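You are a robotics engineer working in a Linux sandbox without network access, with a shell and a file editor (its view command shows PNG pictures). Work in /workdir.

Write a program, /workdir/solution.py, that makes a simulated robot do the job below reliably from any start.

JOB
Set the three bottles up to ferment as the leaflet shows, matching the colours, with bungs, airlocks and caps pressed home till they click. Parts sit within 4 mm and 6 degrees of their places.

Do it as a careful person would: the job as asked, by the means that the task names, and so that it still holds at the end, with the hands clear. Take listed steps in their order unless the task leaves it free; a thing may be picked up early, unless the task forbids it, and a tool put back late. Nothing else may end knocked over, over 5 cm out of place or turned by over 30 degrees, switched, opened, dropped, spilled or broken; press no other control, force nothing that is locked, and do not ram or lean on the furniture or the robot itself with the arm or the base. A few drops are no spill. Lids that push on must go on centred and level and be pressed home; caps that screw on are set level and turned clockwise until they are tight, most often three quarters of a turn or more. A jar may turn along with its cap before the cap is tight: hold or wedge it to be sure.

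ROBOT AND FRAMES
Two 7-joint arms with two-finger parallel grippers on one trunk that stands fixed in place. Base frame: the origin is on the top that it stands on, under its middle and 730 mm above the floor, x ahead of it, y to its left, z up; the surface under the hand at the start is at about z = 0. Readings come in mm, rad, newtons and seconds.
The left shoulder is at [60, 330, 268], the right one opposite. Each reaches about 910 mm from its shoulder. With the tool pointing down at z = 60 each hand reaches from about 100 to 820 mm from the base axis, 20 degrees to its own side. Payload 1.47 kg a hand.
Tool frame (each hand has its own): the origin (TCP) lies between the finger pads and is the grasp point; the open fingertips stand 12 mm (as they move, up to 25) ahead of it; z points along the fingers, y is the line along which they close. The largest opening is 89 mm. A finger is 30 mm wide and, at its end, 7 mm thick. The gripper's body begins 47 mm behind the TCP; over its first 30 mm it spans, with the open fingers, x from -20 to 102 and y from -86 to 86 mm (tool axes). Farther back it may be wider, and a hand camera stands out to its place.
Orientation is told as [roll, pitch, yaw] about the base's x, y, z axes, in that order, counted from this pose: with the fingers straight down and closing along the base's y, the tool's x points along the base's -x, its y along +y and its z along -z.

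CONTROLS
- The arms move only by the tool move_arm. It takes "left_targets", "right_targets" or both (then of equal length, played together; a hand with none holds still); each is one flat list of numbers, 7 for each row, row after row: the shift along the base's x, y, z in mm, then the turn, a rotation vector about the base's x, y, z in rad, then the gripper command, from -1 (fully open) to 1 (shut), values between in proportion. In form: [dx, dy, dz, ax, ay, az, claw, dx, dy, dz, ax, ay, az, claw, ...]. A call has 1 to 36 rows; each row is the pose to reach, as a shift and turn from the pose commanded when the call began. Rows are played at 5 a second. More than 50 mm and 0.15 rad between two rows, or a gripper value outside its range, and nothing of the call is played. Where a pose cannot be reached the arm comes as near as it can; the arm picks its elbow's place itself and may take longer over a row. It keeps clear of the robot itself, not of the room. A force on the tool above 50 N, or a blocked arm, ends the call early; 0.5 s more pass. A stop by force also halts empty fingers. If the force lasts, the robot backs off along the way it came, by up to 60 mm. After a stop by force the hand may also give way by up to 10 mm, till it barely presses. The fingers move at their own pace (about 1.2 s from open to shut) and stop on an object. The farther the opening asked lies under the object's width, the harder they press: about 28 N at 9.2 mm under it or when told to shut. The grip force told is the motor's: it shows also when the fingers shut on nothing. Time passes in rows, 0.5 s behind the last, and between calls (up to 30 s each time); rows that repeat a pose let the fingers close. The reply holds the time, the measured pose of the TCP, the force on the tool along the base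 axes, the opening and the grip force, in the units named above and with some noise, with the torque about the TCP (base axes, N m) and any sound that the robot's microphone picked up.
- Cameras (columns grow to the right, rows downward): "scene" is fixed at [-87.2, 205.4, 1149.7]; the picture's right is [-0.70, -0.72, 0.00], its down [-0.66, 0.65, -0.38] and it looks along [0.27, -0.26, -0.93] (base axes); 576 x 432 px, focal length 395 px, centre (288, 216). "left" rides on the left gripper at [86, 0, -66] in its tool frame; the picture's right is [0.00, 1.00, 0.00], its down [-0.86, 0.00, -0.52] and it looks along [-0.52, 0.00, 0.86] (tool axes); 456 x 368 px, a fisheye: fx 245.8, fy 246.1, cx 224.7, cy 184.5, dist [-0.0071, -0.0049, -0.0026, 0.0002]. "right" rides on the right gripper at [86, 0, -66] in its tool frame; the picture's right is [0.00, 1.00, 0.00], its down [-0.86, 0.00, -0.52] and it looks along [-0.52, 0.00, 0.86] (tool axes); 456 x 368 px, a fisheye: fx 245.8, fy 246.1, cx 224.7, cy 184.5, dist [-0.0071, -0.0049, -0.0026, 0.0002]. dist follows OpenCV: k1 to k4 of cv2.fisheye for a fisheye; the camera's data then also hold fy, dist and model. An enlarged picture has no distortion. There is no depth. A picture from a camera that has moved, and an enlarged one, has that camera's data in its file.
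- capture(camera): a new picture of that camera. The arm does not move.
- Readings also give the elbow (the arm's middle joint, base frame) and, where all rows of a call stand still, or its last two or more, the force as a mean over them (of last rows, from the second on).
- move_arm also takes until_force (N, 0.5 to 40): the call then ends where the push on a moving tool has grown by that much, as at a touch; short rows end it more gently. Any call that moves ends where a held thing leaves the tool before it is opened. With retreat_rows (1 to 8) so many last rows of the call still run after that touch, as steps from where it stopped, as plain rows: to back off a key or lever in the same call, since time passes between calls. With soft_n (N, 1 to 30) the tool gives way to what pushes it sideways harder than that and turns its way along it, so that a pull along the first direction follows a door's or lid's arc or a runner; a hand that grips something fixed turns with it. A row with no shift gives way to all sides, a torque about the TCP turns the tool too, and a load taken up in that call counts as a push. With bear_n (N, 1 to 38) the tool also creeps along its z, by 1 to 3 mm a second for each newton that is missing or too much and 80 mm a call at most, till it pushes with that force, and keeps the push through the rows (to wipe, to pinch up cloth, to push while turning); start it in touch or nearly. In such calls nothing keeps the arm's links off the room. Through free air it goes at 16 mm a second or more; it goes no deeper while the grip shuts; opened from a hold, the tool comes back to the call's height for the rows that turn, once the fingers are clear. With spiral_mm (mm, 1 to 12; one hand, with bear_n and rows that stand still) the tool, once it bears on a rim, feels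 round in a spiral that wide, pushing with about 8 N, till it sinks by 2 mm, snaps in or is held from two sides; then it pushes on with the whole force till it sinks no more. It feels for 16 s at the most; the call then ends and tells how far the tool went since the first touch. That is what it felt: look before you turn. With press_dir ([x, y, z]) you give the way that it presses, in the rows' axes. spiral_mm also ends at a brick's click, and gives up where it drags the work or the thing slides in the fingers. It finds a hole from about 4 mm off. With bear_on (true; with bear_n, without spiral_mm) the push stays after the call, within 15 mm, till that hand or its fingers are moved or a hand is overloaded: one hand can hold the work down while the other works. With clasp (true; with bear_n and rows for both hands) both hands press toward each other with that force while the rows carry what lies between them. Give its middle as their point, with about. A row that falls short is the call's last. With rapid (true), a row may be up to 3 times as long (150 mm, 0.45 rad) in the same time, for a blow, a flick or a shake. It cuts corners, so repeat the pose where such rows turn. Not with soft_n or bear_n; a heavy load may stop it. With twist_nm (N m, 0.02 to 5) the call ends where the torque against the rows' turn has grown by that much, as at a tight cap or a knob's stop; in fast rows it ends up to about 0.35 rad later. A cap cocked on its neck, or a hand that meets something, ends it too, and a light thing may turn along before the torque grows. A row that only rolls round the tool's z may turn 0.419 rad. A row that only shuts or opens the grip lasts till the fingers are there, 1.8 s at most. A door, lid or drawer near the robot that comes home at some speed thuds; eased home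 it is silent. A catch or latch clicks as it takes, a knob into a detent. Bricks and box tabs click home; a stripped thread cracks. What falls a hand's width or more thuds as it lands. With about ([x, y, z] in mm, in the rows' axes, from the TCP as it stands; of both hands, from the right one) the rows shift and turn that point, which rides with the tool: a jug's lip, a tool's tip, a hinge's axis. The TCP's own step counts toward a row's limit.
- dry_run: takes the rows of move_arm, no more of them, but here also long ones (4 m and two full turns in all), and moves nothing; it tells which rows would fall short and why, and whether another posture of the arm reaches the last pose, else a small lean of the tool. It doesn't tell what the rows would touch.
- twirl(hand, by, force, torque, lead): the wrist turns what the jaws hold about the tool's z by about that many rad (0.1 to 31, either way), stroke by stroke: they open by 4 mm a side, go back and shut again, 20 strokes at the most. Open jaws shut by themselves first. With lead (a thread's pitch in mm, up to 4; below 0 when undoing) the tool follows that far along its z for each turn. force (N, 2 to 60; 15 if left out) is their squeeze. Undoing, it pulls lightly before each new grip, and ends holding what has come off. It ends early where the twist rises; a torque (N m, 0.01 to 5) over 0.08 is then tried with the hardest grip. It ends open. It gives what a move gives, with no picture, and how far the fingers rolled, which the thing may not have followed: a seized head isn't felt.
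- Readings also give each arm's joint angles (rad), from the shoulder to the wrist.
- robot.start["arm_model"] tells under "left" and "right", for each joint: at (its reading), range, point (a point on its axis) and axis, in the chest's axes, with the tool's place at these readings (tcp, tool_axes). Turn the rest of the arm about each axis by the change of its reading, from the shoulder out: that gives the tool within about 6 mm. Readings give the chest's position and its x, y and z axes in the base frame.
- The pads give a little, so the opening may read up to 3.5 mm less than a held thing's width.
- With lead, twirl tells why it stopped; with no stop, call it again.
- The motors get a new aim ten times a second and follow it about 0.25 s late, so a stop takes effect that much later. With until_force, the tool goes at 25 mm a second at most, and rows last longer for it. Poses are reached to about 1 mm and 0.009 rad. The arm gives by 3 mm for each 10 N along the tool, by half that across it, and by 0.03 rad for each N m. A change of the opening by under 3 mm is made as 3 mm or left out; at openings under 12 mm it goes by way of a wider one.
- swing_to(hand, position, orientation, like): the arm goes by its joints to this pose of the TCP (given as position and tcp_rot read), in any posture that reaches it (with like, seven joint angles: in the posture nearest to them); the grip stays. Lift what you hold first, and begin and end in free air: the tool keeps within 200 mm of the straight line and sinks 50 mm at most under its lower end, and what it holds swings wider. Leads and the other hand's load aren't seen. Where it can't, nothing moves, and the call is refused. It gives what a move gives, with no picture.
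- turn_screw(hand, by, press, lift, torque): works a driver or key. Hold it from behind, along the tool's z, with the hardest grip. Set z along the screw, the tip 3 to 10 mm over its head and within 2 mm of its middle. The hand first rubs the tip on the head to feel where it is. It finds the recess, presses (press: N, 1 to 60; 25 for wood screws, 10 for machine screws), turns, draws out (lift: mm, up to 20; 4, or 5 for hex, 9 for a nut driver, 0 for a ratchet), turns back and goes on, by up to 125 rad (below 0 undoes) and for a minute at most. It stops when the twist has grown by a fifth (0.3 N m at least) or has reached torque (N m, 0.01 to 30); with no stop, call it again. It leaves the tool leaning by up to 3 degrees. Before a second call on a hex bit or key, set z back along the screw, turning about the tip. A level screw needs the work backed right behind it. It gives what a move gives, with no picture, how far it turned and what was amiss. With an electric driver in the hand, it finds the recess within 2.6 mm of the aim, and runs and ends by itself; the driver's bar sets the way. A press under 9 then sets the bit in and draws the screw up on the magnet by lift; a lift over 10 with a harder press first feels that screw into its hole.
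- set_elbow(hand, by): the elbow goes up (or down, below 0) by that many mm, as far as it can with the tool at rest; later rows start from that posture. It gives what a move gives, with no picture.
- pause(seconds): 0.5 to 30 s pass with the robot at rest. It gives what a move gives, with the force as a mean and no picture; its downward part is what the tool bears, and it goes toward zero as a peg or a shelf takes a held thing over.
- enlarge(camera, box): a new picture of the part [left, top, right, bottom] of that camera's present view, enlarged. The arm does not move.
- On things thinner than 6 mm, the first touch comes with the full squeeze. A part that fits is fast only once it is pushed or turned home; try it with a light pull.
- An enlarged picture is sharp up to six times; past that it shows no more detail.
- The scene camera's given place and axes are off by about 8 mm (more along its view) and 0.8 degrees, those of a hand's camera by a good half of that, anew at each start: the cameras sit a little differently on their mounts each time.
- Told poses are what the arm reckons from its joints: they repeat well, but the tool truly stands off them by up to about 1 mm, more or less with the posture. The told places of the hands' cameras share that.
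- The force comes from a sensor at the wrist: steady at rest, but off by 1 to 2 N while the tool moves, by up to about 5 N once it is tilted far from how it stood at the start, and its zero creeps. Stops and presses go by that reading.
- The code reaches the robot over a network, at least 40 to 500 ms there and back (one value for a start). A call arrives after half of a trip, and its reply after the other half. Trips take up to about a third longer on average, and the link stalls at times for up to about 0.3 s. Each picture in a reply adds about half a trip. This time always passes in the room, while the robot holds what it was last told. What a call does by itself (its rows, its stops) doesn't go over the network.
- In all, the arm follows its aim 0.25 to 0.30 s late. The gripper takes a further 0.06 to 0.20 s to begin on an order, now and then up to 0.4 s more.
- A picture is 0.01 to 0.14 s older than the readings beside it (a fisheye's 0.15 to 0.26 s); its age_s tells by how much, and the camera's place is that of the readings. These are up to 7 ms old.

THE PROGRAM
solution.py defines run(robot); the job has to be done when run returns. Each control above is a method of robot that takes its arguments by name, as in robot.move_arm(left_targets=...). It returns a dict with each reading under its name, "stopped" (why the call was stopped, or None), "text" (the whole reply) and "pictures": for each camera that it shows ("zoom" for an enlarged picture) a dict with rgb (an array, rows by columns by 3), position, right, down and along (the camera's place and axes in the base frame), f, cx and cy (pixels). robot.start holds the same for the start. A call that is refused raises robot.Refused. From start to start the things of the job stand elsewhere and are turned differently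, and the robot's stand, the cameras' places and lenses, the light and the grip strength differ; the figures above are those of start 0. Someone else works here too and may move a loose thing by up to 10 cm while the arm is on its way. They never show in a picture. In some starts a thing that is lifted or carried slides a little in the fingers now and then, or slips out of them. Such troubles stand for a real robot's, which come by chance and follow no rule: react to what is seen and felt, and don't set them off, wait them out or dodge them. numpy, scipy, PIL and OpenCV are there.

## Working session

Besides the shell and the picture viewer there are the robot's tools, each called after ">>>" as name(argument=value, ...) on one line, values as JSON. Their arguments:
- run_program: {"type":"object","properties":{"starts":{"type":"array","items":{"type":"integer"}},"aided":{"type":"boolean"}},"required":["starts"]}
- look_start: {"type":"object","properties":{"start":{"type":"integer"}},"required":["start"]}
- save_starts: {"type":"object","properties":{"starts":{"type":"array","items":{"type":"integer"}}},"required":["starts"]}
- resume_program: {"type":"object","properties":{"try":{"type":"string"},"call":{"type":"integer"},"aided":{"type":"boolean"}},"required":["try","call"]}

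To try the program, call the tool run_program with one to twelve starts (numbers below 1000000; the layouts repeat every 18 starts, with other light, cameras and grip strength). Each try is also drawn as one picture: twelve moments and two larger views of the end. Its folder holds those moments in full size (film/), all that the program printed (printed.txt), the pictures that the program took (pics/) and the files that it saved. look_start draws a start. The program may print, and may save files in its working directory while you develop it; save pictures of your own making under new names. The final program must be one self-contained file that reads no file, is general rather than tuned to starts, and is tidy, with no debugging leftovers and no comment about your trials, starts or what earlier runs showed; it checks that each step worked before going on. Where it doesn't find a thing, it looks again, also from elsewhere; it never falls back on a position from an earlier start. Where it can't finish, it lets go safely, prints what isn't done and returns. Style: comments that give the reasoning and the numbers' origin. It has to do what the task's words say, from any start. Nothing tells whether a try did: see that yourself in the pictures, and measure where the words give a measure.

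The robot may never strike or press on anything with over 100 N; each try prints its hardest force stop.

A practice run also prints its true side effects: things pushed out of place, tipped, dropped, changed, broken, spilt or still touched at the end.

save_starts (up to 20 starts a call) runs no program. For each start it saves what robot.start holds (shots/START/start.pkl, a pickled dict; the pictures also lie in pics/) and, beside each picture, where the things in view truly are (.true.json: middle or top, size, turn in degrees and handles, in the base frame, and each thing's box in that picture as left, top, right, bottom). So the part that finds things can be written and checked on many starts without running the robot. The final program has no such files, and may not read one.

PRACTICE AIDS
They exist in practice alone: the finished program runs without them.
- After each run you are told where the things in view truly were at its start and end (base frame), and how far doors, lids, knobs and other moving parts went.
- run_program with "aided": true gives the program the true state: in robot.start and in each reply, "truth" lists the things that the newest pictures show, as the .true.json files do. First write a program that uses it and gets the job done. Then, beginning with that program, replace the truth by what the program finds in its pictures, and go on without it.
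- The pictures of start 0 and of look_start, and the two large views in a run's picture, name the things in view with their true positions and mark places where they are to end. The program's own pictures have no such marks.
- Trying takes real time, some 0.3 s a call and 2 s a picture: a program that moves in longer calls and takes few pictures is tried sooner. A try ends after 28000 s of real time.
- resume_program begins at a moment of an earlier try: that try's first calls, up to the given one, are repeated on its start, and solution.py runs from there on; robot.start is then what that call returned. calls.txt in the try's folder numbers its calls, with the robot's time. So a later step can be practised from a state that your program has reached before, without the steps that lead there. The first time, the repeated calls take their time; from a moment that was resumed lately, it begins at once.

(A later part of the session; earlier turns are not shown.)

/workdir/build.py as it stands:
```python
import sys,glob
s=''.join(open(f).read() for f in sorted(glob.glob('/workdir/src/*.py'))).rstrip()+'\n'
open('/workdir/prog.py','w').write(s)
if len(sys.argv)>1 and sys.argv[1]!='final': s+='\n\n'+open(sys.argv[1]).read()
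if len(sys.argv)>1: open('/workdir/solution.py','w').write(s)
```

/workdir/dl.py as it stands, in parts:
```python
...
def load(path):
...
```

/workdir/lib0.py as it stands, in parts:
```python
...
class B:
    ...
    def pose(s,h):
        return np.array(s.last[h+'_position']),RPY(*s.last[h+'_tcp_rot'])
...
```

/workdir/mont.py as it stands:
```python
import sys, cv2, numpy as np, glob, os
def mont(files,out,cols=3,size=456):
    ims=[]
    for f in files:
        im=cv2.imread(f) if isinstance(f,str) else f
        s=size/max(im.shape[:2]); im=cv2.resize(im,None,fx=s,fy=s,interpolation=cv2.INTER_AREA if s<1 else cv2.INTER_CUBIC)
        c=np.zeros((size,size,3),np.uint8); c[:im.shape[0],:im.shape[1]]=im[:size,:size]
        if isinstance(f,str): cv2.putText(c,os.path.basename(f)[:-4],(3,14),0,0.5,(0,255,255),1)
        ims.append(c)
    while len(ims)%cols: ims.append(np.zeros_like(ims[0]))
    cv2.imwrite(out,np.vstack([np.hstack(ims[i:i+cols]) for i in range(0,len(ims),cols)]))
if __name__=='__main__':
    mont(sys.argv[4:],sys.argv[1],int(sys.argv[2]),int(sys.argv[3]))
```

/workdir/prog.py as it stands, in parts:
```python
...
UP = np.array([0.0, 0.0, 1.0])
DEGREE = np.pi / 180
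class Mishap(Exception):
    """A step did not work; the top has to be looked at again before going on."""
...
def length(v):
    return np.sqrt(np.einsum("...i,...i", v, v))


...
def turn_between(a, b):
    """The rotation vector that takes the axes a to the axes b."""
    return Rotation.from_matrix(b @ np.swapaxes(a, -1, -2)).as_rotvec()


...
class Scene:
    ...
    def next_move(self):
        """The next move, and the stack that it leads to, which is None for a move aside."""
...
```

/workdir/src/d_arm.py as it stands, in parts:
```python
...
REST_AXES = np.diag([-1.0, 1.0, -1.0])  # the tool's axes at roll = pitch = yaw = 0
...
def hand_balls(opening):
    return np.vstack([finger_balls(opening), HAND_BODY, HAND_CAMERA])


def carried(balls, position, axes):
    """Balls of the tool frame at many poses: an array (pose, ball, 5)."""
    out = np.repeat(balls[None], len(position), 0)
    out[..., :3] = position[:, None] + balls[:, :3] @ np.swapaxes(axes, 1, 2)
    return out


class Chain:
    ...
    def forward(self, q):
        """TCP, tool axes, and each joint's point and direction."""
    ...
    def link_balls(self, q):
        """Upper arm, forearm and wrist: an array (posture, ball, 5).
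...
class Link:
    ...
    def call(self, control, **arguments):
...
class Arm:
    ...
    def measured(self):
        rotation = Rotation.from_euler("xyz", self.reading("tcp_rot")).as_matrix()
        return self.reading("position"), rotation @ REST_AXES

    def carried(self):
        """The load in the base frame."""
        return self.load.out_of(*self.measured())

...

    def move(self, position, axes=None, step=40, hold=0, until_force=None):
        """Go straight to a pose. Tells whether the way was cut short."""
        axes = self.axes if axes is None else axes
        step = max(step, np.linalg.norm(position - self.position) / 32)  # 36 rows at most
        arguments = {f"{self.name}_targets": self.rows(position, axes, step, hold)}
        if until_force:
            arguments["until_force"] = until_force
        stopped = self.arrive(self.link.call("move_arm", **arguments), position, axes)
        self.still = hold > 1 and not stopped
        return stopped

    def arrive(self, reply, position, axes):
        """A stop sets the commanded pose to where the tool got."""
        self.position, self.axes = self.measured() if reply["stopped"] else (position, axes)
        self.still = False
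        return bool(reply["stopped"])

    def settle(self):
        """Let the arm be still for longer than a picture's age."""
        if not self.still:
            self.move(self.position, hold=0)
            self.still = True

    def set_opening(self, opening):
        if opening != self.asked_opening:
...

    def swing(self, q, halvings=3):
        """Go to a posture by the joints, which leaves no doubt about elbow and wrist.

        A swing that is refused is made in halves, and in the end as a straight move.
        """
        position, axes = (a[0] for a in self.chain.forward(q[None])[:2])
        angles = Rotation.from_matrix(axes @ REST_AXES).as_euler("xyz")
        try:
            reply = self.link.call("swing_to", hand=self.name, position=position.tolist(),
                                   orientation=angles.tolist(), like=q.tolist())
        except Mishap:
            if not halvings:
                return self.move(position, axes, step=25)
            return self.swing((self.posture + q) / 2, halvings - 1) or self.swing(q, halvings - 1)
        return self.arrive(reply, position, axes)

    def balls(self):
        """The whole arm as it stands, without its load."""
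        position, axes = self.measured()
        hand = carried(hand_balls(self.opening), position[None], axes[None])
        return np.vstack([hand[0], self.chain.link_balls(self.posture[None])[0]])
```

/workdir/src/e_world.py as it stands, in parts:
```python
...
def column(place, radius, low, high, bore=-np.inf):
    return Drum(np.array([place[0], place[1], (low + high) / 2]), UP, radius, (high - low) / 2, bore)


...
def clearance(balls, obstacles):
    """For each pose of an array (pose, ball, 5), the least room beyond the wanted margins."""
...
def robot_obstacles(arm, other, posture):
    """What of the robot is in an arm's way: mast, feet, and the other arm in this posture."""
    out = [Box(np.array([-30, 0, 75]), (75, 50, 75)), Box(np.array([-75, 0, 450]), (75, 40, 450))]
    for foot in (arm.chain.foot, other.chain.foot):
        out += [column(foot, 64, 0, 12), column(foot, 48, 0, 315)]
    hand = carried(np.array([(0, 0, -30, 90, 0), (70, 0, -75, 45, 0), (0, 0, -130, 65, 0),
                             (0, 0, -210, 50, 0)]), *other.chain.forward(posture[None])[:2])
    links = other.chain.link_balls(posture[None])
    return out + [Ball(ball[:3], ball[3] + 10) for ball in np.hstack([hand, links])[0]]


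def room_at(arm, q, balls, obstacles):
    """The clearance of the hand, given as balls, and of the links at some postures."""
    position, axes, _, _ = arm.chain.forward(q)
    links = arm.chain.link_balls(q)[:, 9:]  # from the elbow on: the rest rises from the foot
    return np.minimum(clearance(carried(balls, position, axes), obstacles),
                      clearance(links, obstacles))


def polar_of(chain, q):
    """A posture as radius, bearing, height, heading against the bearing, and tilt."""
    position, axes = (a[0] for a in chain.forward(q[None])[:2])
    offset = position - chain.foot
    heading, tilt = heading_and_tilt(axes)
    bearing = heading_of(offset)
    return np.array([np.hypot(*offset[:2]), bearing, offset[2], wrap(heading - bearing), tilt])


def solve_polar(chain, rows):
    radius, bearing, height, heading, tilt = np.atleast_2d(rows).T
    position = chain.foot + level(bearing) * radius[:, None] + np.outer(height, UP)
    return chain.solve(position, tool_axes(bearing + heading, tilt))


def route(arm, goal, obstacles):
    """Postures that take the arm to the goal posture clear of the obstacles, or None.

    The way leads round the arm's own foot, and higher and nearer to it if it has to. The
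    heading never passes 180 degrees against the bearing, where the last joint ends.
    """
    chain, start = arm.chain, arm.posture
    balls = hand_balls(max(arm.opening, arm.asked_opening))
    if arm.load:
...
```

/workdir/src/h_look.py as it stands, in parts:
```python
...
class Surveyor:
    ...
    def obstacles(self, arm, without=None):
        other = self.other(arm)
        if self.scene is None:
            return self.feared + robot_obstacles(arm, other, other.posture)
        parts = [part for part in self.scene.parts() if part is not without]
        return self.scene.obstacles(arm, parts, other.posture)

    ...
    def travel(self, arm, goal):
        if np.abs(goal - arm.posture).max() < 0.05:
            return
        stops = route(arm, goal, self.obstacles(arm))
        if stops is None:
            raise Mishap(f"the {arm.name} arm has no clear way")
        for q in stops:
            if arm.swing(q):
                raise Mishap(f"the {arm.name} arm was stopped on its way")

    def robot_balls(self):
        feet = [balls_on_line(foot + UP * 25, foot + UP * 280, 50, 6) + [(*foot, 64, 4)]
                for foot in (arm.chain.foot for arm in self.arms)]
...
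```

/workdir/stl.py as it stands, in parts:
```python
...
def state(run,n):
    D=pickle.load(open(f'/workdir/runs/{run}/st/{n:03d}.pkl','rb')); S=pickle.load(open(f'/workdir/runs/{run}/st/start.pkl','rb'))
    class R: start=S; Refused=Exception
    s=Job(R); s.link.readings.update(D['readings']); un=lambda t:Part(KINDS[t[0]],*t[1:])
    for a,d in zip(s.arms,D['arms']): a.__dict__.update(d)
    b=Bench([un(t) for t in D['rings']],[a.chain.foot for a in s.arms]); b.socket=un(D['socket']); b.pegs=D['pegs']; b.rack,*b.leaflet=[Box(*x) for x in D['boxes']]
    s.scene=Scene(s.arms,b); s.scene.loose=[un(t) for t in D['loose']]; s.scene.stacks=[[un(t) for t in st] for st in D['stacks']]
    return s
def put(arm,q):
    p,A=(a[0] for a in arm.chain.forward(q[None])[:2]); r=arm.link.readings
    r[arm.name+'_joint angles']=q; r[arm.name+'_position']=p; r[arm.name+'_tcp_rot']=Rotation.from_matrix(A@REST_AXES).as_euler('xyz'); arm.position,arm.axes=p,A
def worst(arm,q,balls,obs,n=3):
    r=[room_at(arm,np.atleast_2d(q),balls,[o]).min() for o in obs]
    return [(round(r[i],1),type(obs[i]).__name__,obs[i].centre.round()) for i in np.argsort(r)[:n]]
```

```bash
cd /workdir && cat tail_dev.py show.sh stl.py ovl.py t8.py; ls runs shots
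```

```text
import pickle, time, sys, traceback, os
np.set_printoptions(suppress=True, precision=1, linewidth=200)
_run = run
RESUME = None
def run(robot):
    global fit
    log = open('log.txt', 'w', buffering=1); os.makedirs('ov', exist_ok=True)
    T = dict(n=0, truth=[], t0=time.time(), k=0)
    def L(*a): print(f"[{T['n']}]", *a, file=log)
    call = Link.call
    def c(self, control, **a):
        T['n'] += 1
        try: r = call(self, control, **a)
        except Mishap as e: L('REFUSED', control, e); raise
        if r.get('truth'): T['truth'] = r['truth']
        if control in ('move_arm', 'swing_to'):
            h = a.get('hand') or ('left' if 'left_targets' in a else 'right')
            what = f"swing to {np.array(a['position'])}" if control == 'swing_to' else f"move {np.array(a[h+'_targets'][-7:-4])} rot {np.degrees(np.linalg.norm(a[h+'_targets'][-4:-1])):.1f} uf={a.get('until_force')}"
            L(h[0].upper(), what, f"t={r['t']} at {np.array(r[h+'_position'])} w={r[h+'_width']} g={r[h+'_grasp_force']} F={r[h+'_wrist_force']}", 'STOP ' + str(r['stopped'])[:110] if r['stopped'] else '', 'HEARD ' + str(r['heard']) if r.get('heard') else '')
        return r
    Link.call = c
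    vi = View.__init__
    def v(self, picture, arm, b=None): vi(self, picture, arm, b); self.picture = picture
    View.__init__ = v
    _fit = fit
    def f(part, views, *a, **k):
        out, sup = _fit(part, views, *a, **k)
        who = sys._getframe(1).f_code.co_name
        if who == 'measure' and sys._getframe(2).f_code.co_name == 'confirm': who = sys._getframe(3).f_code.co_name
        if who in ('fetch', 'measure_load', 'measure_seat', 'review') or who.startswith('check'):
            tr = ''
            if T['truth']:
                x = min(T['truth'], key=lambda x: np.linalg.norm(out.middle - x['centre'])); tr = f"| vs {x['name']} {out.middle - x['centre']} tilt {x['tilt']}"
            L('  FIT', who, part.kind.name, f"sup {sup:.2f} d={out.middle - part.middle} dang={np.degrees(angle_between(out.axis, part.axis)):.1f} o={out.origin} tilt={np.degrees(angle_between(out.axis, UP)):.1f}", tr)
            if who != 'review' or sup < 0.45:
                w = views[-1]; T['k'] += 1; im = w.rgb[..., ::-1].copy()
                A = axes_round(out.axis); P, _ = out.kind.shape.outline((w.eye - out.origin) @ A, 1.5); P = out.origin + P @ A.T; U = w.project(P)
                for u, s in zip(U, w.shows(P, U)): cv2.circle(im, (int(u[0] + .5), int(u[1] + .5)), 0, (255, 255, 0) if s else (0, 0, 255), -1)
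                name = f"ov/{T['n']:03d}_{who[-6:]}_{part.kind.family}"
                if os.path.exists(name + '.jpg'): name += '_b'
                cv2.imwrite(name + '.jpg', im)
                pickle.dump(dict(views=[(x.picture, x.depth, x.arm.mount, x.arm.grey) for x in views], part=(part.kind.name, part.origin, part.axis), out=(out.origin, out.axis), a=a, k=k, truth=T['truth']), open(name + '.pkl', 'wb'))
        return out, sup
    fit = f
    def wrap_method(cls, name, show):
        m = getattr(cls, name)
        def g(self, *a, **k):
            t = time.time()
            try: r = m(self, *a, **k)
            except Mishap as e: L('MISHAP in', name, e); raise
            L('==', name, f'{time.time() - t:.0f}s', show(self, a, r)); return r
        setattr(cls, name, g)
    def say(s, a, r):
        m, i = r; t = [np.degrees(heading_and_tilt(st.pose_at(p)[1])).round() for p, st in ((m.part, m.pick), (m.target, m.place))]
        return f"{m.arm.name} {m.part.kind.name} {m.part.middle} -> {i} {m.target.middle} cost {m.cost:.1f} head/tilt {t} contact {m.pick.hold.contact} hc {m.pick.hold.cost}"
    wrap_method(Scene, 'next_move', say)
    wrap_method(Job, 'survey', lambda s, a, r: ' '.join(f"{p.kind.name}{p.middle}/{np.degrees(angle_between(p.axis, UP)):.0f}" for p in s.scene.loose) + f" mounts {[x.mount * [1, 1, 1, 57.3, 57.3, 57.3] for x in s.arms]}")
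    for n in ('fetch', 'insert', 'press', 'set_down'): wrap_method(Job, n, lambda s, a, r: r)
    step = Job.step
    def dump(p): return (p.kind.name, p.origin, p.axis, p.vetted, p.detours, p.pressed)
    KINDS = {k.name: k for k in BOTTLES + BUNGS + RINGS + [AIRLOCK, FLOAT, CAP, THERMOMETER, SOCKET]}
    def undump(t): return Part(KINDS[t[0]], *t[1:])
    def saving_step(s):
        b = s.scene.bench; os.makedirs('st', exist_ok=True)
        pickle.dump(dict(start={k: v for k, v in s.link.robot.start.items()} if T['n'] < 0 else None, loose=[dump(p) for p in s.scene.loose], stacks=[[dump(p) for p in st] for st in s.scene.stacks], rings=[dump(p) for p in b.rings], socket=dump(b.socket),
                         boxes=[(x.centre, x.half, x.axes) for x in [b.rack] + b.leaflet], pegs=b.pegs,
                         arms=[dict(position=a.position, axes=a.axes, asked_opening=a.asked_opening, mount=a.mount, grey=a.grey, way_out=a.way_out) for a in s.arms], readings={k: v for k, v in s.link.readings.items() if k not in ('pictures', 'truth')}), open(f"st/{T['n']:03d}.pkl", 'wb'))
        return step(s)
    Job.step = saving_step
    if RESUME:
        D = pickle.load(open(f'/workdir/runs/{RESUME[0]}/st/{RESUME[1]:03d}.pkl', 'rb')); S = pickle.load(open(f'/workdir/runs/{RESUME[0]}/st/start.pkl', 'rb')); T['n'] = RESUME[1]
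        class Rb:
            start = S
            def __getattr__(self, k): return getattr(robot0, k)
        robot0, robot = robot, Rb()
        def resumed(s, shift):
            Job.survey = survey; Job.recover = recover; s.link.readings.update(D['readings'])
            for a, d in zip(s.arms, D['arms']): a.__dict__.update(d)
            b = Bench([undump(t) for t in D['rings']], [a.chain.foot for a in s.arms]); b.socket = undump(D['socket']); b.pegs = D['pegs']; b.rack, *b.leaflet = [Box(*x) for x in D['boxes']]
            s.scene = Scene(s.arms, b); s.scene.loose = [undump(t) for t in D['loose']]; s.scene.stacks = [[undump(t) for t in st] for st in D['stacks']]
        survey, recover = Job.survey, Job.recover; Job.survey = resumed; Job.recover = lambda s: None
    else: S = dict(robot.start)
    os.makedirs('st', exist_ok=True); pickle.dump(S, open('st/start.pkl', 'wb'))
    try: _run(robot)
    except Exception: traceback.print_exc(file=log); raise
    finally: L('END real', round(time.time() - T['t0']))
#!/bin/bash
awk -F'[][]' -v a=$2 -v b=$3 '$2>=a && $2<=b' /workdir/runs/$1/log.txt | sed 's/STOP stopped in row \([0-9]*\) ([a-z]* hand): the force on the tool changed by as much as was asked; the commanded pose now l[a-z]* */TOUCH\1 /; s/ uf=None//; s/ rot 0.0//; s/ t=[0-9.]*//; s/  */ /g' | grep -v "move \[0. 0. 0.\].*g=0\.[0-9] " | cut -c1-${4:-190}
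import pickle
from ovl import *
def state(run,n):
    D=pickle.load(open(f'/workdir/runs/{run}/st/{n:03d}.pkl','rb')); S=pickle.load(open(f'/workdir/runs/{run}/st/start.pkl','rb'))
    class R: start=S; Refused=Exception
    s=Job(R); s.link.readings.update(D['readings']); un=lambda t:Part(KINDS[t[0]],*t[1:])
    for a,d in zip(s.arms,D['arms']): a.__dict__.update(d)
    b=Bench([un(t) for t in D['rings']],[a.chain.foot for a in s.arms]); b.socket=un(D['socket']); b.pegs=D['pegs']; b.rack,*b.leaflet=[Box(*x) for x in D['boxes']]
    s.scene=Scene(s.arms,b); s.scene.loose=[un(t) for t in D['loose']]; s.scene.stacks=[[un(t) for t in st] for st in D['stacks']]
    return s
def put(arm,q):
    p,A=(a[0] for a in arm.chain.forward(q[None])[:2]); r=arm.link.readings
    r[arm.name+'_joint angles']=q; r[arm.name+'_position']=p; r[arm.name+'_tcp_rot']=Rotation.from_matrix(A@REST_AXES).as_euler('xyz'); arm.position,arm.axes=p,A
def worst(arm,q,balls,obs,n=3):
    r=[room_at(arm,np.atleast_2d(q),balls,[o]).min() for o in obs]
    return [(round(r[i],1),type(obs[i]).__name__,obs[i].centre.round()) for i in np.argsort(r)[:n]]
import pickle, glob, sys, os
from prog import *
from mont import mont
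np.set_printoptions(suppress=True,precision=2,linewidth=200)
KINDS={k.name:k for k in BOTTLES+BUNGS+RINGS+[AIRLOCK,FLOAT,CAP,THERMOMETER,SOCKET]}
def ld(f):
    d=pickle.load(open(f,'rb')); vs=[]
    for p,depth,mount,grey in d['views']:
        class A: pass
        A.mount=mount; A.grey=grey
        v=View(p,A); v.depth=depth; vs.append(v)
    d['views']=vs; k=KINDS[d['part'][0]]
    d['part']=Part(k,d['part'][1],d['part'][2]); d['out']=Part(k,*d['out'])
    return d
def truth_of(d,part):
    x=min(d['truth'],key=lambda x:np.linalg.norm(part.middle-x['centre'])); return np.array(x['centre']),x['tilt']
def draw(v,parts,label=''):
    im=v.rgb[...,::-1].copy()
    for p,c in zip(parts,[(0,0,255),(255,0,0),(0,160,0)]):
        A=axes_round(p.axis); P,_=p.kind.shape.outline((v.eye-p.origin)@A,1.5); U=v.project(p.origin+P@A.T)
        for u in U: cv2.circle(im,(int(u[0]+.5),int(u[1]+.5)),0,c,-1)
    cv2.putText(im,label,(3,14),0,0.5,(0,255,255),1)
    return im
# offline planning test on found parts
from dl import *
import prog
def setup(i):
    D=pickle.load(open(RUNS[i]+'/data.pkl','rb'))
    class R: start=D['start']; Refused=Exception
    j=Job(R); B0,found=pickle.load(open(f'v/found{i}.pkl','rb'))
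    K={k.name:k for k in BOTTLES+BUNGS+RINGS+[AIRLOCK,FLOAT,CAP,THERMOMETER]}
    B=Bench([Part(K[r.kind.name],r.origin) for r in B0.rings],B0.feet); B.leaflet,B.rack,B.pegs=B0.leaflet,B0.rack,B0.pegs
    S=Scene(j.arms,B); S.loose=[Part(K[p.kind.name],p.origin,p.axis) for p,s in found if s>.3]
    if i==7: S.loose.append(Part(CAP,np.array([206,-354,0.])))
    j.left.parked=j.polar_posture(j.left,(280,60,450,0,0)); j.right.parked=j.polar_posture(j.right,(250,35,480,0,0))
    return j,S
def say(m,i):
    t=[np.degrees(heading_and_tilt(poses_at(p,[s.hold],np.array([s.heading]))[1][0])[1]) for p,s in ((m.part,m.pick),(m.target,m.place))]
    return f"{m.part.kind.name[:3]}{m.arm.name[0].upper()}>{'%d'%i if i is not None else '(%d,%d)'%tuple(m.target.middle[:2])}:{m.cost:.0f}"+(f"/{t[0]:.0f},{t[1]:.0f}" if max(np.abs(t))>3 else '')+(f"h{m.pick.hold.contact}" if m.pick.hold.cost else '')
def simulate(j,S):
    out=[]
    while S.undone() and len(out)<30:
        try: m,i=S.next_move()
        except Mishap as e: out.append('FAIL '+str(e)+str([p.middle.round() for p in S.loose if p.kind is S.undone()[0][0][0]])); break
        out.append(say(m,i)); S.loose.remove(m.part); S.memo.clear()
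        if i is None: S.loose.append(replace(m.target,detours=m.part.detours+1,vetted=True))
        else: S.stacks[i].append(S.target(m.part.kind,i,SEATS[m.part.kind.family].home))
    return out
if __name__=='__main__':
  for i in map(int,sys.argv[1:]):
    t=time.time(); j,S=setup(i); out=simulate(j,S); print(i,'%.0fs'%(time.time()-t),*out,flush=True)
runs:
002_start0
003_start0
004_start0
005_start0
006_start0
007_start0
008_start10
009_start0
009_start10
010_start0
011_start0
012_start0
013_start0
014_start100
015_start108
015_start109
015_start110
015_start111
015_start112
015_start113
015_start114
015_start115
015_start116
016_start117
016_start119
016_start120
016_start121
016_start122
016_start123
016_start124
016_start125
017_start1
018_start0
018_start1
019_start1

shots:
0
1
10
11
12
13
14
15
16
17
2
3
4
5
6
7
8
9
```

```bash
cd /workdir && grep -n "==\|MISHAP\|REFUSED" runs/018_start0/log.txt | cut -c1-230 | tail -60; cat runs/018_start0/printed.txt | tail -30; cat dl.py t2.py
```

```text
467:[396] == next_move 10s left float [427.6 -26.   22.9] -> 0 [340.1  53.8 227.5] cost 4.8 head/tilt [array([60.,  0.]), array([0., 0.])] contact 42 hc 0.0
481:[409] == fetch 15s True
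495:[418] == insert 12s None
499:[421] == next_move 7s right float [132.6 186.1  23.1] -> 2 [ 340.5 -155.9  227.5] cost 6.2 head/tilt [array([105.,  15.]), array([75., 15.])] contact 42 hc 1.5
507:[429] REFUSED swing_to swing_to was refused: it found no way there; nothing moved
509:[430] MISHAP in fetch the right arm was stopped on its way
548:[482] == survey 48s float[132.1 185.5  23.4]/0 float[ 274.  -286.3   23.7]/0 cap[ 185.  -168.9    7.4]/0 cap[  84.  -236.9    7.4]/0 cap[ 68.3 -61.7   7.2]/0 thermometer[ 358.2 -481.    83.4]/0 mounts [array([ 0.6,  3.2, -0.2,
549:[482] == next_move 8s right float [132.1 185.5  23.4] -> 1 [339.6 -51.3 227.5] cost 6.1 head/tilt [array([-60., -15.]), array([ 75., -15.])] contact 42 hc 1.5
559:[491] MISHAP in fetch the float is not in the fingers
598:[543] == survey 48s float[106.2 216.1  10.9]/90 float[ 275.2 -286.5   23.6]/0 cap[ 69.3 -61.7   7.8]/0 cap[  85.2 -236.2    7.7]/0 cap[ 185.4 -169.3    7.4]/0 thermometer[ 359.9 -479.4   83.4]/0 mounts [array([ 0.6,  3.2, -0.2
599:[543] == next_move 6s right float [ 275.2 -286.5   23.6] -> 2 [ 340.5 -155.9  227.5] cost 6.9 head/tilt [array([ 15., -15.]), array([ 15., -15.])] contact 42 hc 1.5
612:[553] == fetch 16s True
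627:[563] == insert 16s None
631:[566] == next_move 32s left cap [ 69.3 -61.7   7.8] -> None [170.  -45.    7.5] cost 8.1 head/tilt [array([-30., -30.]), array([ 60., -30.])] contact 8 hc 2.5
646:[580] == fetch 29s True
655:[587] == set_down 9s None
656:[587] == next_move 28s left cap [169.4 -44.8   7.8] -> None [170.  -45.    7.5] cost 1.8 head/tilt [array([15.,  0.]), array([15.,  0.])] contact 8 hc 0.0
667:[595] == fetch 21s True
676:[602] == set_down 8s None
677:[602] == next_move 30s left cap [170.4 -45.    7.3] -> None [170.  -45.    7.5] cost 1.6 head/tilt [array([15.,  0.]), array([15.,  0.])] contact 8 hc 0.0
688:[610] == fetch 23s True
697:[617] == set_down 8s None
698:[617] == next_move 34s left cap [ 186.1 -169.7    6.9] -> None [ 170.  -170.     7.5] cost 3.8 head/tilt [array([45.,  0.]), array([45.,  0.])] contact 8 hc 1.0
709:[625] == fetch 21s True
718:[632] == set_down 8s None
719:[632] == next_move 31s left cap [ 169.9 -170.     6.6] -> None [ 170.  -170.     7.5] cost 4.4 head/tilt [array([45.,  0.]), array([45.,  0.])] contact 8 hc 1.0
730:[640] == fetch 21s True
739:[647] == set_down 9s None
740:[647] == next_move 30s left cap [ 169.9 -170.4    6.6] -> None [ 170.  -170.     7.5] cost 4.4 head/tilt [array([45.,  0.]), array([45.,  0.])] contact 8 hc 1.0
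751:[655] == fetch 20s True
760:[662] == set_down 8s None
761:[662] == next_move 29s left cap [  85.1 -237.     7.1] -> None [ 195.  -270.     7.5] cost 10.8 head/tilt [array([-135.,   45.]), array([-75.,  45.])] contact 8 hc 2.5
762:[663] REFUSED swing_to swing_to was refused: it found no way there; nothing moved
764:[665] REFUSED swing_to swing_to was refused: it found no way there; nothing moved
765:[666] REFUSED swing_to swing_to was refused: it found no way there; nothing moved
767:[668] REFUSED swing_to swing_to was refused: it found no way there; nothing moved
769:[670] REFUSED swing_to swing_to was refused: it found no way there; nothing moved
770:[671] REFUSED swing_to swing_to was refused: it found no way there; nothing moved
772:[673] REFUSED swing_to swing_to was refused: it found no way there; nothing moved
774:[675] REFUSED swing_to swing_to was refused: it found no way there; nothing moved
775:[676] REFUSED swing_to swing_to was refused: it found no way there; nothing moved
776:[677] REFUSED swing_to swing_to was refused: it found no way there; nothing moved
777:[678] REFUSED swing_to swing_to was refused: it found no way there; nothing moved
779:[680] REFUSED swing_to swing_to was refused: it found no way there; nothing moved
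781:[682] REFUSED swing_to swing_to was refused: it found no way there; nothing moved
783:[684] REFUSED swing_to swing_to was refused: it found no way there; nothing moved
785:[686] REFUSED swing_to swing_to was refused: it found no way there; nothing moved
786:[687] REFUSED swing_to swing_to was refused: it found no way there; nothing moved
787:[688] REFUSED swing_to swing_to was refused: it found no way there; nothing moved
789:[690] REFUSED swing_to swing_to was refused: it found no way there; nothing moved
791:[692] REFUSED swing_to swing_to was refused: it found no way there; nothing moved
792:[693] REFUSED swing_to swing_to was refused: it found no way there; nothing moved
794:[695] REFUSED swing_to swing_to was refused: it found no way there; nothing moved
802:[701] MISHAP in fetch the fingers met something beside the cap
806:[704] MISHAP in survey the left arm has no clear way
807:[704] MISHAP in survey the left arm has no clear way
808:[704] MISHAP in survey the left arm has no clear way
809:[704] MISHAP in survey the left arm has no clear way
810:[704] MISHAP in survey the left arm has no clear way
811:[704] MISHAP in survey the left arm has no clear way
moved the airlock to a handier place
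moved the airlock to a handier place
put the plum bottle in its place
put the cider bottle in its place
put the gooseberry bottle in its place
put the yellow bung in its place
put the green bung in its place
put the purple bung in its place
put the airlock in its place
put the airlock in its place
put the airlock in its place
put the float in its place
the right arm was stopped on its way; looking again
the float is not in the fingers; looking again
put the float in its place
moved the cap to a handier place
moved the cap to a handier place
moved the cap to a handier place
moved the cap to a handier place
moved the cap to a handier place
moved the cap to a handier place
the fingers met something beside the cap; looking again
the left arm has no clear way; looking again
the left arm has no clear way; looking again
the left arm has no clear way; looking again
the left arm has no clear way; looking again
the left arm has no clear way; looking again
the left arm has no clear way; looking again
the left arm has no clear way
not done: the float over the yellow ring; the cap over the purple ring; the cap over the yellow ring; the cap over the green ring; the thermometer in the socket
import pickle,glob,sys,time
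from prog import *
from mont import mont
np.set_printoptions(suppress=True,precision=2,linewidth=200)
def load(path):
    D=pickle.load(open(path+'/data.pkl','rb'))
    class R:
        start={**D['start'],'pictures':{'left':None,'right':None}}; Refused=Exception
    j=Job(R); j.truth=D['truth']; j.views=[]; j.close={}
    for a in j.arms:
        a.mount=D['mount'][a.name]; a.grey=D['grey'][a.name]
        s,w,c=[[View(p,a,b) for p,b in vs] for vs in D['views'][a.name]]
        j.views+=s+w; j.close[a.name]=c; a.survey=s; a.cal=w
    return j
def circles(v,balls,im,col=(0,255,255),k=1):
    for b in balls:
        d=np.linalg.norm(b[:3]-v.eye)
        if d<b[3]+5: continue
        u=v.project(b[:3]); cv2.circle(im,(int(u[0]*k),int(u[1]*k)),int(k*v.focal[0]*np.arcsin(b[3]/d)),col,1)
RUNS=sorted(glob.glob('/workdir/runs/01[456]_start*'),key=lambda p:int(p.split('start')[-1])%18)
def ortho(views,z,x0,x1,y0,y1,res,step=50,gain=110):
    X,Y=np.meshgrid(np.arange(x1,x0,-res),np.arange(y1,y0,-res),indexing='ij'); P=np.dstack([X,Y,0*X+z]); st=[]
    for v in views:
        u=v.project(P); c=sample(v.image,u); c[~(v.holds(u,3)&(u[...,1]<330 if v.bend else True))]=np.nan; c[c.max(-1)<0.3]=np.nan; st.append(c)
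    return np.uint8(np.clip(np.nan_to_num(np.nanmedian(st,0))*gain,0,255))[...,::-1].copy()
import warnings; warnings.simplefilter('ignore')
from dl import *
NAME={'airlock':'airlock','float':'airlock float','cap':'dust cap','plum bottle':'plum wine bottle','gooseberry bottle':'gooseberry wine bottle'}
def draw(v,parts,im,k=1):
    for p in parts:
        A=axes_round(p.axis); P,_=p.kind.shape.outline((v.eye-p.origin)@A,3)
        for u in v.project(p.origin+P@A.T): cv2.circle(im,(int((u[0]+.5)*k),int((u[1]+.5)*k)),0,(255,255,0),-1)
def detect(j):
    feet=[np.array(balls_on_line(a.chain.foot+UP*25,a.chain.foot+UP*280,50,6)+balls_on_line(a.chain.foot,a.chain.foot,64,4)) for a in j.arms]
    for v in j.views: v.screen(feet)
    P=Plans(j.views); rings=[fit(r,nearest_views(j.views,r,8),(5,5,0))[0] for r in find_rings(P)]
    B=Bench(rings,[a.chain.foot for a in j.arms]); sc=B.find_leaflet(P),B.find_rack(P)
    for v in j.views: v.screen(feet,B.leaflet)
    P=Plans(j.views); found=[]
    for k in BOTTLES: found+=find_parts(P,B,k,1,found)
    for v in j.views: v.screen(feet+[p.balls(3) for p in found],B.leaflet)
    P=Plans(j.views)
    for k,n in [(b,1) for b in BUNGS]+[(FLOAT,3),(CAP,3),(THERMOMETER,1),(AIRLOCK,3)]: found+=find_parts(P,B,k,n,found)
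    return B,sc,found,P
if __name__=='__main__':
  for i in map(int,sys.argv[1:]):
    t=time.time(); j=load(RUNS[i]); B,sc,found,P=detect(j); out=[]
    for p in found:
        s=measure(p,nearest_views(P.views,p,5),B)[1]
        T=[x for x in j.truth if x['name']==NAME.get(p.kind.name,p.kind.name)]; x=min(T,key=lambda x:np.linalg.norm(p.middle-x['centre'])); e=p.middle-x['centre']
        tl=np.degrees(angle_between(p.axis,UP))
        out.append(f"{p.kind.name[:3]}{s:.2f}"+(f"[ERR {e.round()} at {p.middle.round()} tilt {tl:.0f}/{x['tilt']}]" if np.linalg.norm(e)>3.5 or abs(tl-x['tilt'])>4 else ''))
    print(i,len(found),np.round(sc,2),'%.0fs'%(time.time()-t),*out,flush=True)
    pickle.dump((B,[(p,1) for p in found]),open(f'v/found{i}.pkl','wb')); del j,P; import gc; gc.collect()
```

View /workdir/start0/pics/000_scene.png

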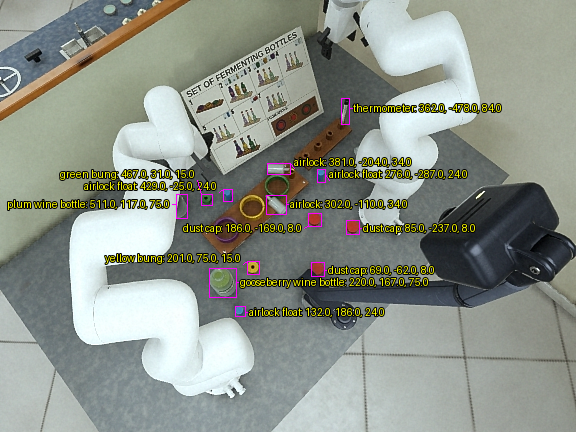

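```bash
cd /workdir && ./show.sh 018_start0 418 433 230; echo; ./show.sh 018_start0 483 493 230; echo; ./show.sh 018_start0 686 704 230; grep -c REFUSED runs/018_start1/log.txt; cat runs/018_start0/calls.txt | sed -n 428,432p | cut -c1-300
```

```text
[418] L move [ 0. 0. -38.7] uf=5 at [341.1 55.2 266.1] w=21.6 g=23.4 F=[-0.3, 0.2, -0.2] 
[418] == insert 12s None
[420] L move [ 0. 0. 82.] at [340.7 55.2 347.7] w=30.3 g=0.1 F=[-0.4, 0.3, -0.3] 
[421] FIT check_placed float sup 0.53 d=[ 0.8 -0.6 -0.9] dang=0.0 o=[340.9 53.9 188.1] tilt=0.0 | vs airlock float [-0.1 0.9 -1.4] tilt 0
[421] == next_move 7s right float [132.6 186.1 23.1] -> 2 [ 340.5 -155.9 227.5] cost 6.2 head/tilt [array([105., 15.]), array([75., 15.])] contact 42 hc 1.5
[423] L swing to [410.3 270.9 381.5] at [410.3 270.5 381.3] w=30.3 g=0.0 F=[-0.2, 0.2, -0.2] 
[424] L swing to [347.5 465.2 415.7] at [347.3 464.6 415.7] w=30.3 g=0.1 F=[-0.5, 0.1, -0.2] 
[425] L swing to [200.3 572.5 450. ] at [199.9 572.1 449.9] w=30.3 g=0.2 F=[-0.4, 0.2, -0.4] 
[426] R swing to [ 265.4 -472.3 540. ] at [ 265. -471.7 540. ] w=30.9 g=0.2 F=[-0.2, 0.5, 0.7] 
[427] R swing to [ 397.6 -305.8 401.7] at [ 397.8 -306.7 402.4] w=30.9 g=0.2 F=[0.0, 0.1, 0.5] 
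[428] R swing to [372.8 -39.2 263.4] at [372.9 -39.1 265.7] w=31.2 g=0.1 F=[0.6, -0.4, 4.6] 
[429] REFUSED swing_to swing_to was refused: it found no way there; nothing moved
[430] R swing to [278.8 96.7 200.1] at [319.6 60.8 230.7] w=43.5 g=0.0 F=[4.6, -8.5, 1.9] STOP stopped (right hand): the force on the tool passed its limit at 106 N (the readings are from after the stop); 
[430] MISHAP in fetch the right arm was stopped on its way
[433] R swing to [ 413.6 -263.3 355.5] at [ 413.7 -265.2 355.7] w=88.8 g=0.0 F=[-0.2, 0.3, 0.5] 

[484] R swing to [135.2 180.2 125.1] at [134.8 179.6 125.3] w=30.3 g=0.0 F=[0.0, 0.3, 0.7] 
[486] FIT review float sup 0.93 d=[ 0.2 -0.6 -0.1] dang=0.0 o=[132.3 184.9 -0.2] tilt=0.0 | vs airlock float [ 0.3 -1.1 -0.7] tilt 0
[487] R move [ 0.1 -0.4 -40.3] at [134.9 179.7 84.6] w=30.3 g=0.1 F=[-0.3, 0.4, 0.7] 
[488] FIT fetch float sup 0.95 d=[-0. 0.1 -0.2] dang=0.0 o=[132.3 185. -0.4] tilt=0.0 | vs airlock float [ 0.3 -1. -0.9] tilt 0
[489] R move [ -0. 0.1 -21. ] uf=6 at [135.4 180. 64. ] w=30.3 g=0.1 F=[0.0, 0.3, 0.7] 
[490] R move [0. 0. 0.] at [135.3 180. 64.1] w=21.6 g=23.1 F=[-0.2, 0.2, 0.7] 
[491] R move [ 0. 0. 61.3] at [135.2 179.8 125. ] w=12.3 g=0.0 F=[-0.2, 0.5, 0.4] STOP stopped in row 5 (right hand): the held thing left the tool; the commanded pose is now the measured one 
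[491] MISHAP in fetch the float is not in the fingers
[493] R swing to [373.3 -40.2 263.1] at [373.7 -40.3 263.5] w=88.8 g=0.0 F=[-0.3, 0.3, 0.7] 

[686] REFUSED swing_to swing_to was refused: it found no way there; nothing moved
[687] REFUSED swing_to swing_to was refused: it found no way there; nothing moved
[688] REFUSED swing_to swing_to was refused: it found no way there; nothing moved
[689] L move [-0.2 2.2 -1.5] rot 11.5 at [ 95.2 -207.9 111.8] w=48.0 g=0.0 F=[-0.4, 0.0, -0.2] 
[690] REFUSED swing_to swing_to was refused: it found no way there; nothing moved
[691] L move [-1.4 -5.2 3.2] rot 12.8 at [ 93.3 -212.1 114.6] w=48.0 g=0.1 F=[-0.2, 0.2, -0.2] 
[692] REFUSED swing_to swing_to was refused: it found no way there; nothing moved
[693] REFUSED swing_to swing_to was refused: it found no way there; nothing moved
[694] L move [-1.1 -1.4 0.7] rot 1.0 at [ 92.2 -214.3 115.6] w=48.0 g=0.0 F=[-0.3, -0.1, 0.0] 
[695] REFUSED swing_to swing_to was refused: it found no way there; nothing moved
[696] L move [ 0.8 -7.8 5.5] rot 25.4 at [ 92.1 -214.3 115.5] w=48.0 g=0.1 F=[-0.3, 0.0, 0.0] 
[698] FIT review cap sup 0.75 d=[ 0.3 1.7 -0.1] dang=0.0 o=[ 85.4 -235.3 -0.5] tilt=0.0 | vs dust cap [ 0.4 1.7 -1. ] tilt 0
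[698] FIT review cap sup 0.97 d=[ 0.9 2.6 -0. ] dang=0.0 o=[ 170.7 -168. -0.7] tilt=0.1 | vs dust cap [ 0.7 2. -1.2] tilt 0
[699] L move [ 0.3 1.6 -73.6] at [ 92.7 -211.9 41.8] w=48.0 g=0.2 F=[-0.3, 0.1, 0.0] 
[700] FIT fetch cap sup 0.52 d=[-0.1 0. -0.1] dang=0.0 o=[ 85.4 -235.2 -0.6] tilt=0.0 | vs dust cap [ 2.4 1.8 -1.1] tilt 0
[701] L move [ -0.1 0. -23.9] uf=6 at [ 93.5 -213.2 35.9] w=48.0 g=0.0 F=[-1.0, 0.4, 1.5] TOUCH1 
[701] MISHAP in fetch the fingers met something beside the cap
[702] L move [ 0. 0. 90.2] at [ 92.2 -212. 114.4] w=48.0 g=0.0 F=[-0.1, 0.1, -0.1] 
[704] MISHAP in survey the left arm has no clear way
[704] MISHAP in survey the left arm has no clear way
[704] MISHAP in survey the left arm has no clear way
[704] MISHAP in survey the left arm has no clear way
[704] MISHAP in survey the left arm has no clear way
[704] MISHAP in survey the left arm has no clear way
[704] END real 1198
1
428 668.5 s swing_to
429 669.8 s swing_to
430 672.5 s move_arm
431 674.9 s move_arm
432 676.6 s swing_to
```

```bash
cd /workdir && cp -r src src_v1 && python3 - <<'EOF'
import re
def sub(f, a, b, n=1):
    s = open(f).read()
    assert s.count(a) >= 1, (f, a)
    if n == 1: assert s.count(a) == 1, (f, a, s.count(a))
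    open(f, 'w').write(s.replace(a, b))

# ---- arm
s = open('src/d_arm.py').read()
a = s.index("    def move(self, position, axes=None"); b = s.index("    def settle(self):")
s = s[:a] + '''    def move(self, position, axes=None, step=40, hold=0, until_force=None):
        """Go straight to a pose. With until_force, tells whether it ended at a touch."""
        axes = self.axes if axes is None else axes
        step = max(step, length(position - self.position) / 32)  # 36 rows at most
        arguments = {f"{self.name}_targets": self.rows(position, axes, step, hold)}
        if until_force:
            arguments["until_force"] = until_force
        touched = self.arrive(self.link.call("move_arm", **arguments), position, axes, until_force)
        self.still = hold > 1 and not touched
        return touched

    def arrive(self, reply, position, axes, guarded=False):
        """Where the tool stops or falls short, the commanded pose is the one that it got to."""
        there, its_axes = self.measured()
        short = length(there - position) > 10 or length(turn_between(its_axes, axes)) > 0.1
        self.position, self.axes = (there, its_axes) if reply["stopped"] or short else (position, axes)
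        self.still = False
        if reply["stopped"] and not guarded:
            raise Mishap(str(reply["stopped"]).split(";")[0])
        if short and not reply["stopped"]:
            raise Mishap(f"the {self.name} arm fell short of a pose")
        return bool(reply["stopped"])

''' + s[b:]
a = s.index("    def swing(self, q"); b = s.index("    def balls(self):")
s = s[:a] + '''    def swing(self, q, halvings=2):
        """Go to a posture by the joints, which leaves no doubt about elbow and wrist.

        A swing that is refused as too wide is made in halves.
        """
        position, axes = (a[0] for a in self.chain.forward(q[None])[:2])
        angles = Rotation.from_matrix(axes @ REST_AXES).as_euler("xyz")
        try:
            reply = self.link.call("swing_to", hand=self.name, position=position.tolist(),
                                   orientation=angles.tolist(), like=q.tolist())
        except Mishap:
            if not halvings:
                raise
            self.swing((self.posture + q) / 2, halvings - 1)
            self.swing(q, halvings - 1)
        else:
            self.arrive(reply, position, axes)

''' + s[b:]
open('src/d_arm.py', 'w').write(s)

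# ---- world
s = open('src/e_world.py').read()
s = s.replace("column(foot, 48, 0, 315)]", "column(foot, 53, 0, 315)]")
a = s.index("def room_at("); b = s.index("def polar_of(")
s = s[:a] + '''def arm_balls(chain, q, balls):
    """The hand, given as balls, and the links at some postures: (posture, ball, 5)."""
    position, axes, _, _ = chain.forward(q)
    links = chain.link_balls(q)[:, 9:]  # from the elbow on: the rest rises from the foot
    return np.hstack([carried(balls, position, axes), links])


''' + s[b:]
a = s.index("def route(")
s = s[:a] + '''def ways_round(chain, start, goal, keeps_tilt):
    """Lists of postures from start to goal, the most direct first.

    They lead round the arm's own foot, and ever higher and nearer to it. The heading never
    passes 180 degrees against the bearing, where the last joint ends.
    """
    ends = polar_of(chain, start), polar_of(chain, goal)
    ways = [[]]
    for height, farthest in ((0, 900), (330, 560), (400, 520), (470, 470), (540, 400)):
        for keep in (1,) if keeps_tilt else (1, 0):
            raised = [np.array([np.clip(r, 240, farthest), bearing, max(z, height),
                                np.clip(heading, -2.6, 2.6), tilt * keep])
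                      for r, bearing, z, heading, tilt in ends]
            ways += [raised[:1], raised[1:], raised]
    for height in (330, 400, 470):  # out of a narrow place: straight up before anything else
        over = [np.array([*end[:2], max(end[2], height), *end[3:]]) for end in ends]
        ways.append(over)
    # A swing bulges with the square of its length: by 25 mm in a climb of 280, by 1 in 60.
    for climb, way in product((1000, 60), ways):
        rows = []
        for a, b in zip([ends[0]] + way, way + [ends[1]]):
            change = np.abs(b - a)
            rolls = change[3] * (keeps_tilt and max(abs(a[4]), abs(b[4])) > 0.1)
            legs = int(max(change[1] / 0.9, change[2] / climb, rolls / 0.8)) + 1
            rows += list(np.linspace(a, b, legs + 1)[1:])
        stops, valid = solve_polar(chain, rows)
        if valid[:-1].all():
            yield [*stops[:-1], goal]


def route(arm, goal, obstacles):
    """Postures that take the arm to the goal posture clear of the obstacles, or None.

    The first way with 15 to spare is taken, else the best with at least 6. A thing that is
    nearer than that at the start or the goal has to recede by 1 for each 10 of the way.
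    """
    chain, start = arm.chain, arm.posture
    balls = hand_balls(max(arm.opening, arm.asked_opening))
    if arm.load:
        balls = np.vstack([balls, arm.load.balls(5)])
    liquid = arm.load is not None and arm.load.kind.family == "bottle"
    at_ends = arm_balls(chain, np.array([start, goal]), balls)
    rooms = [(obstacle, clearance(at_ends, [obstacle])) for obstacle in obstacles]
    best, best_room = None, 6
    for stops in ways_round(chain, start, goal, liquid):
        passed = np.vstack([np.linspace(a, b, int(np.abs(b - a).max() / 0.05) + 2)
                            for a, b in zip([start, *stops], stops)])
        position, axes, _, _ = chain.forward(passed)
        if liquid and (axes @ arm.load.axis)[:, 2].min() < np.cos(20 * DEGREE):
            continue
        away = np.array([length((position - position[end])[:, :2])
                         + 100 * length(turn_between(axes[end], axes)) for end in (0, -1)])
        swept = arm_balls(chain, passed, balls)
        room = clearance(swept, [obstacle for obstacle, own in rooms if own.min() >= 17]).min()
        for obstacle, own in rooms:
            if own.min() < 17 and room > best_room:
                along = clearance(swept, [obstacle])
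                room = along[along < (own[:, None] - 2 + 0.1 * away).min(0)].min(initial=room)
        if room > best_room:
            best, best_room = stops, room
        if room >= 15:
            break
    return best


'''
open('src/e_world.py', 'w').write(s)

sub('src/h_look.py', '''        stops = route(arm, goal, self.obstacles(arm))
        if stops is None:
            raise Mishap(f"the {arm.name} arm has no clear way")
        for q in stops:
            if arm.swing(q):
                raise Mishap(f"the {arm.name} arm was stopped on its way")
''', '''        stops = route(arm, goal, self.obstacles(arm))
        if stops is None and arm.position[2] < 300:  # nothing on the top overhangs
            arm.move(arm.position + UP * 80, until_force=8)
            stops = route(arm, goal, self.obstacles(arm))
        if stops is None:
            raise Mishap(f"the {arm.name} arm has no clear way")
        for q in stops:
            arm.swing(q)
''')
sub('stl.py', "room_at(arm,np.atleast_2d(q),balls,[o]).min()", "clearance(arm_balls(arm.chain,np.atleast_2d(q),balls),[o]).min()")
EOF
python3 build.py && cat > t12.py <<'EOF'
from stl import *
import time
s=state('018_start0',421)
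m,i=s.scene.next_move()
print(m.arm.name,m.part.kind.name,m.part.middle,m.cost)
put(s.left,s.left.parked)
arm=m.arm; arm.asked_opening=31; arm.link.readings[arm.name+'_width']=31
print(worst(arm,m.pick.posture,hand_balls(31),s.obstacles(arm)))
t=time.time(); st=route(arm,m.pick.posture,s.obstacles(arm)); print(time.time()-t)
if st is not None:
    for q in st: print(arm.chain.forward(q[None])[0], worst(arm,q,hand_balls(31),s.obstacles(arm),2))
EOF
OMP_NUM_THREADS=1 python3 t12.py
```

```text
right float [132.63 186.08  23.1 ] 6.170603412222496
[(np.float64(12.4), 'Ball', array([105., 237., 361.])), (np.float64(16.7), 'Ball', array([119., 262., 315.])), (np.float64(18.0), 'Ball', array([134., 288., 268.]))]
1.4403913021087646
```

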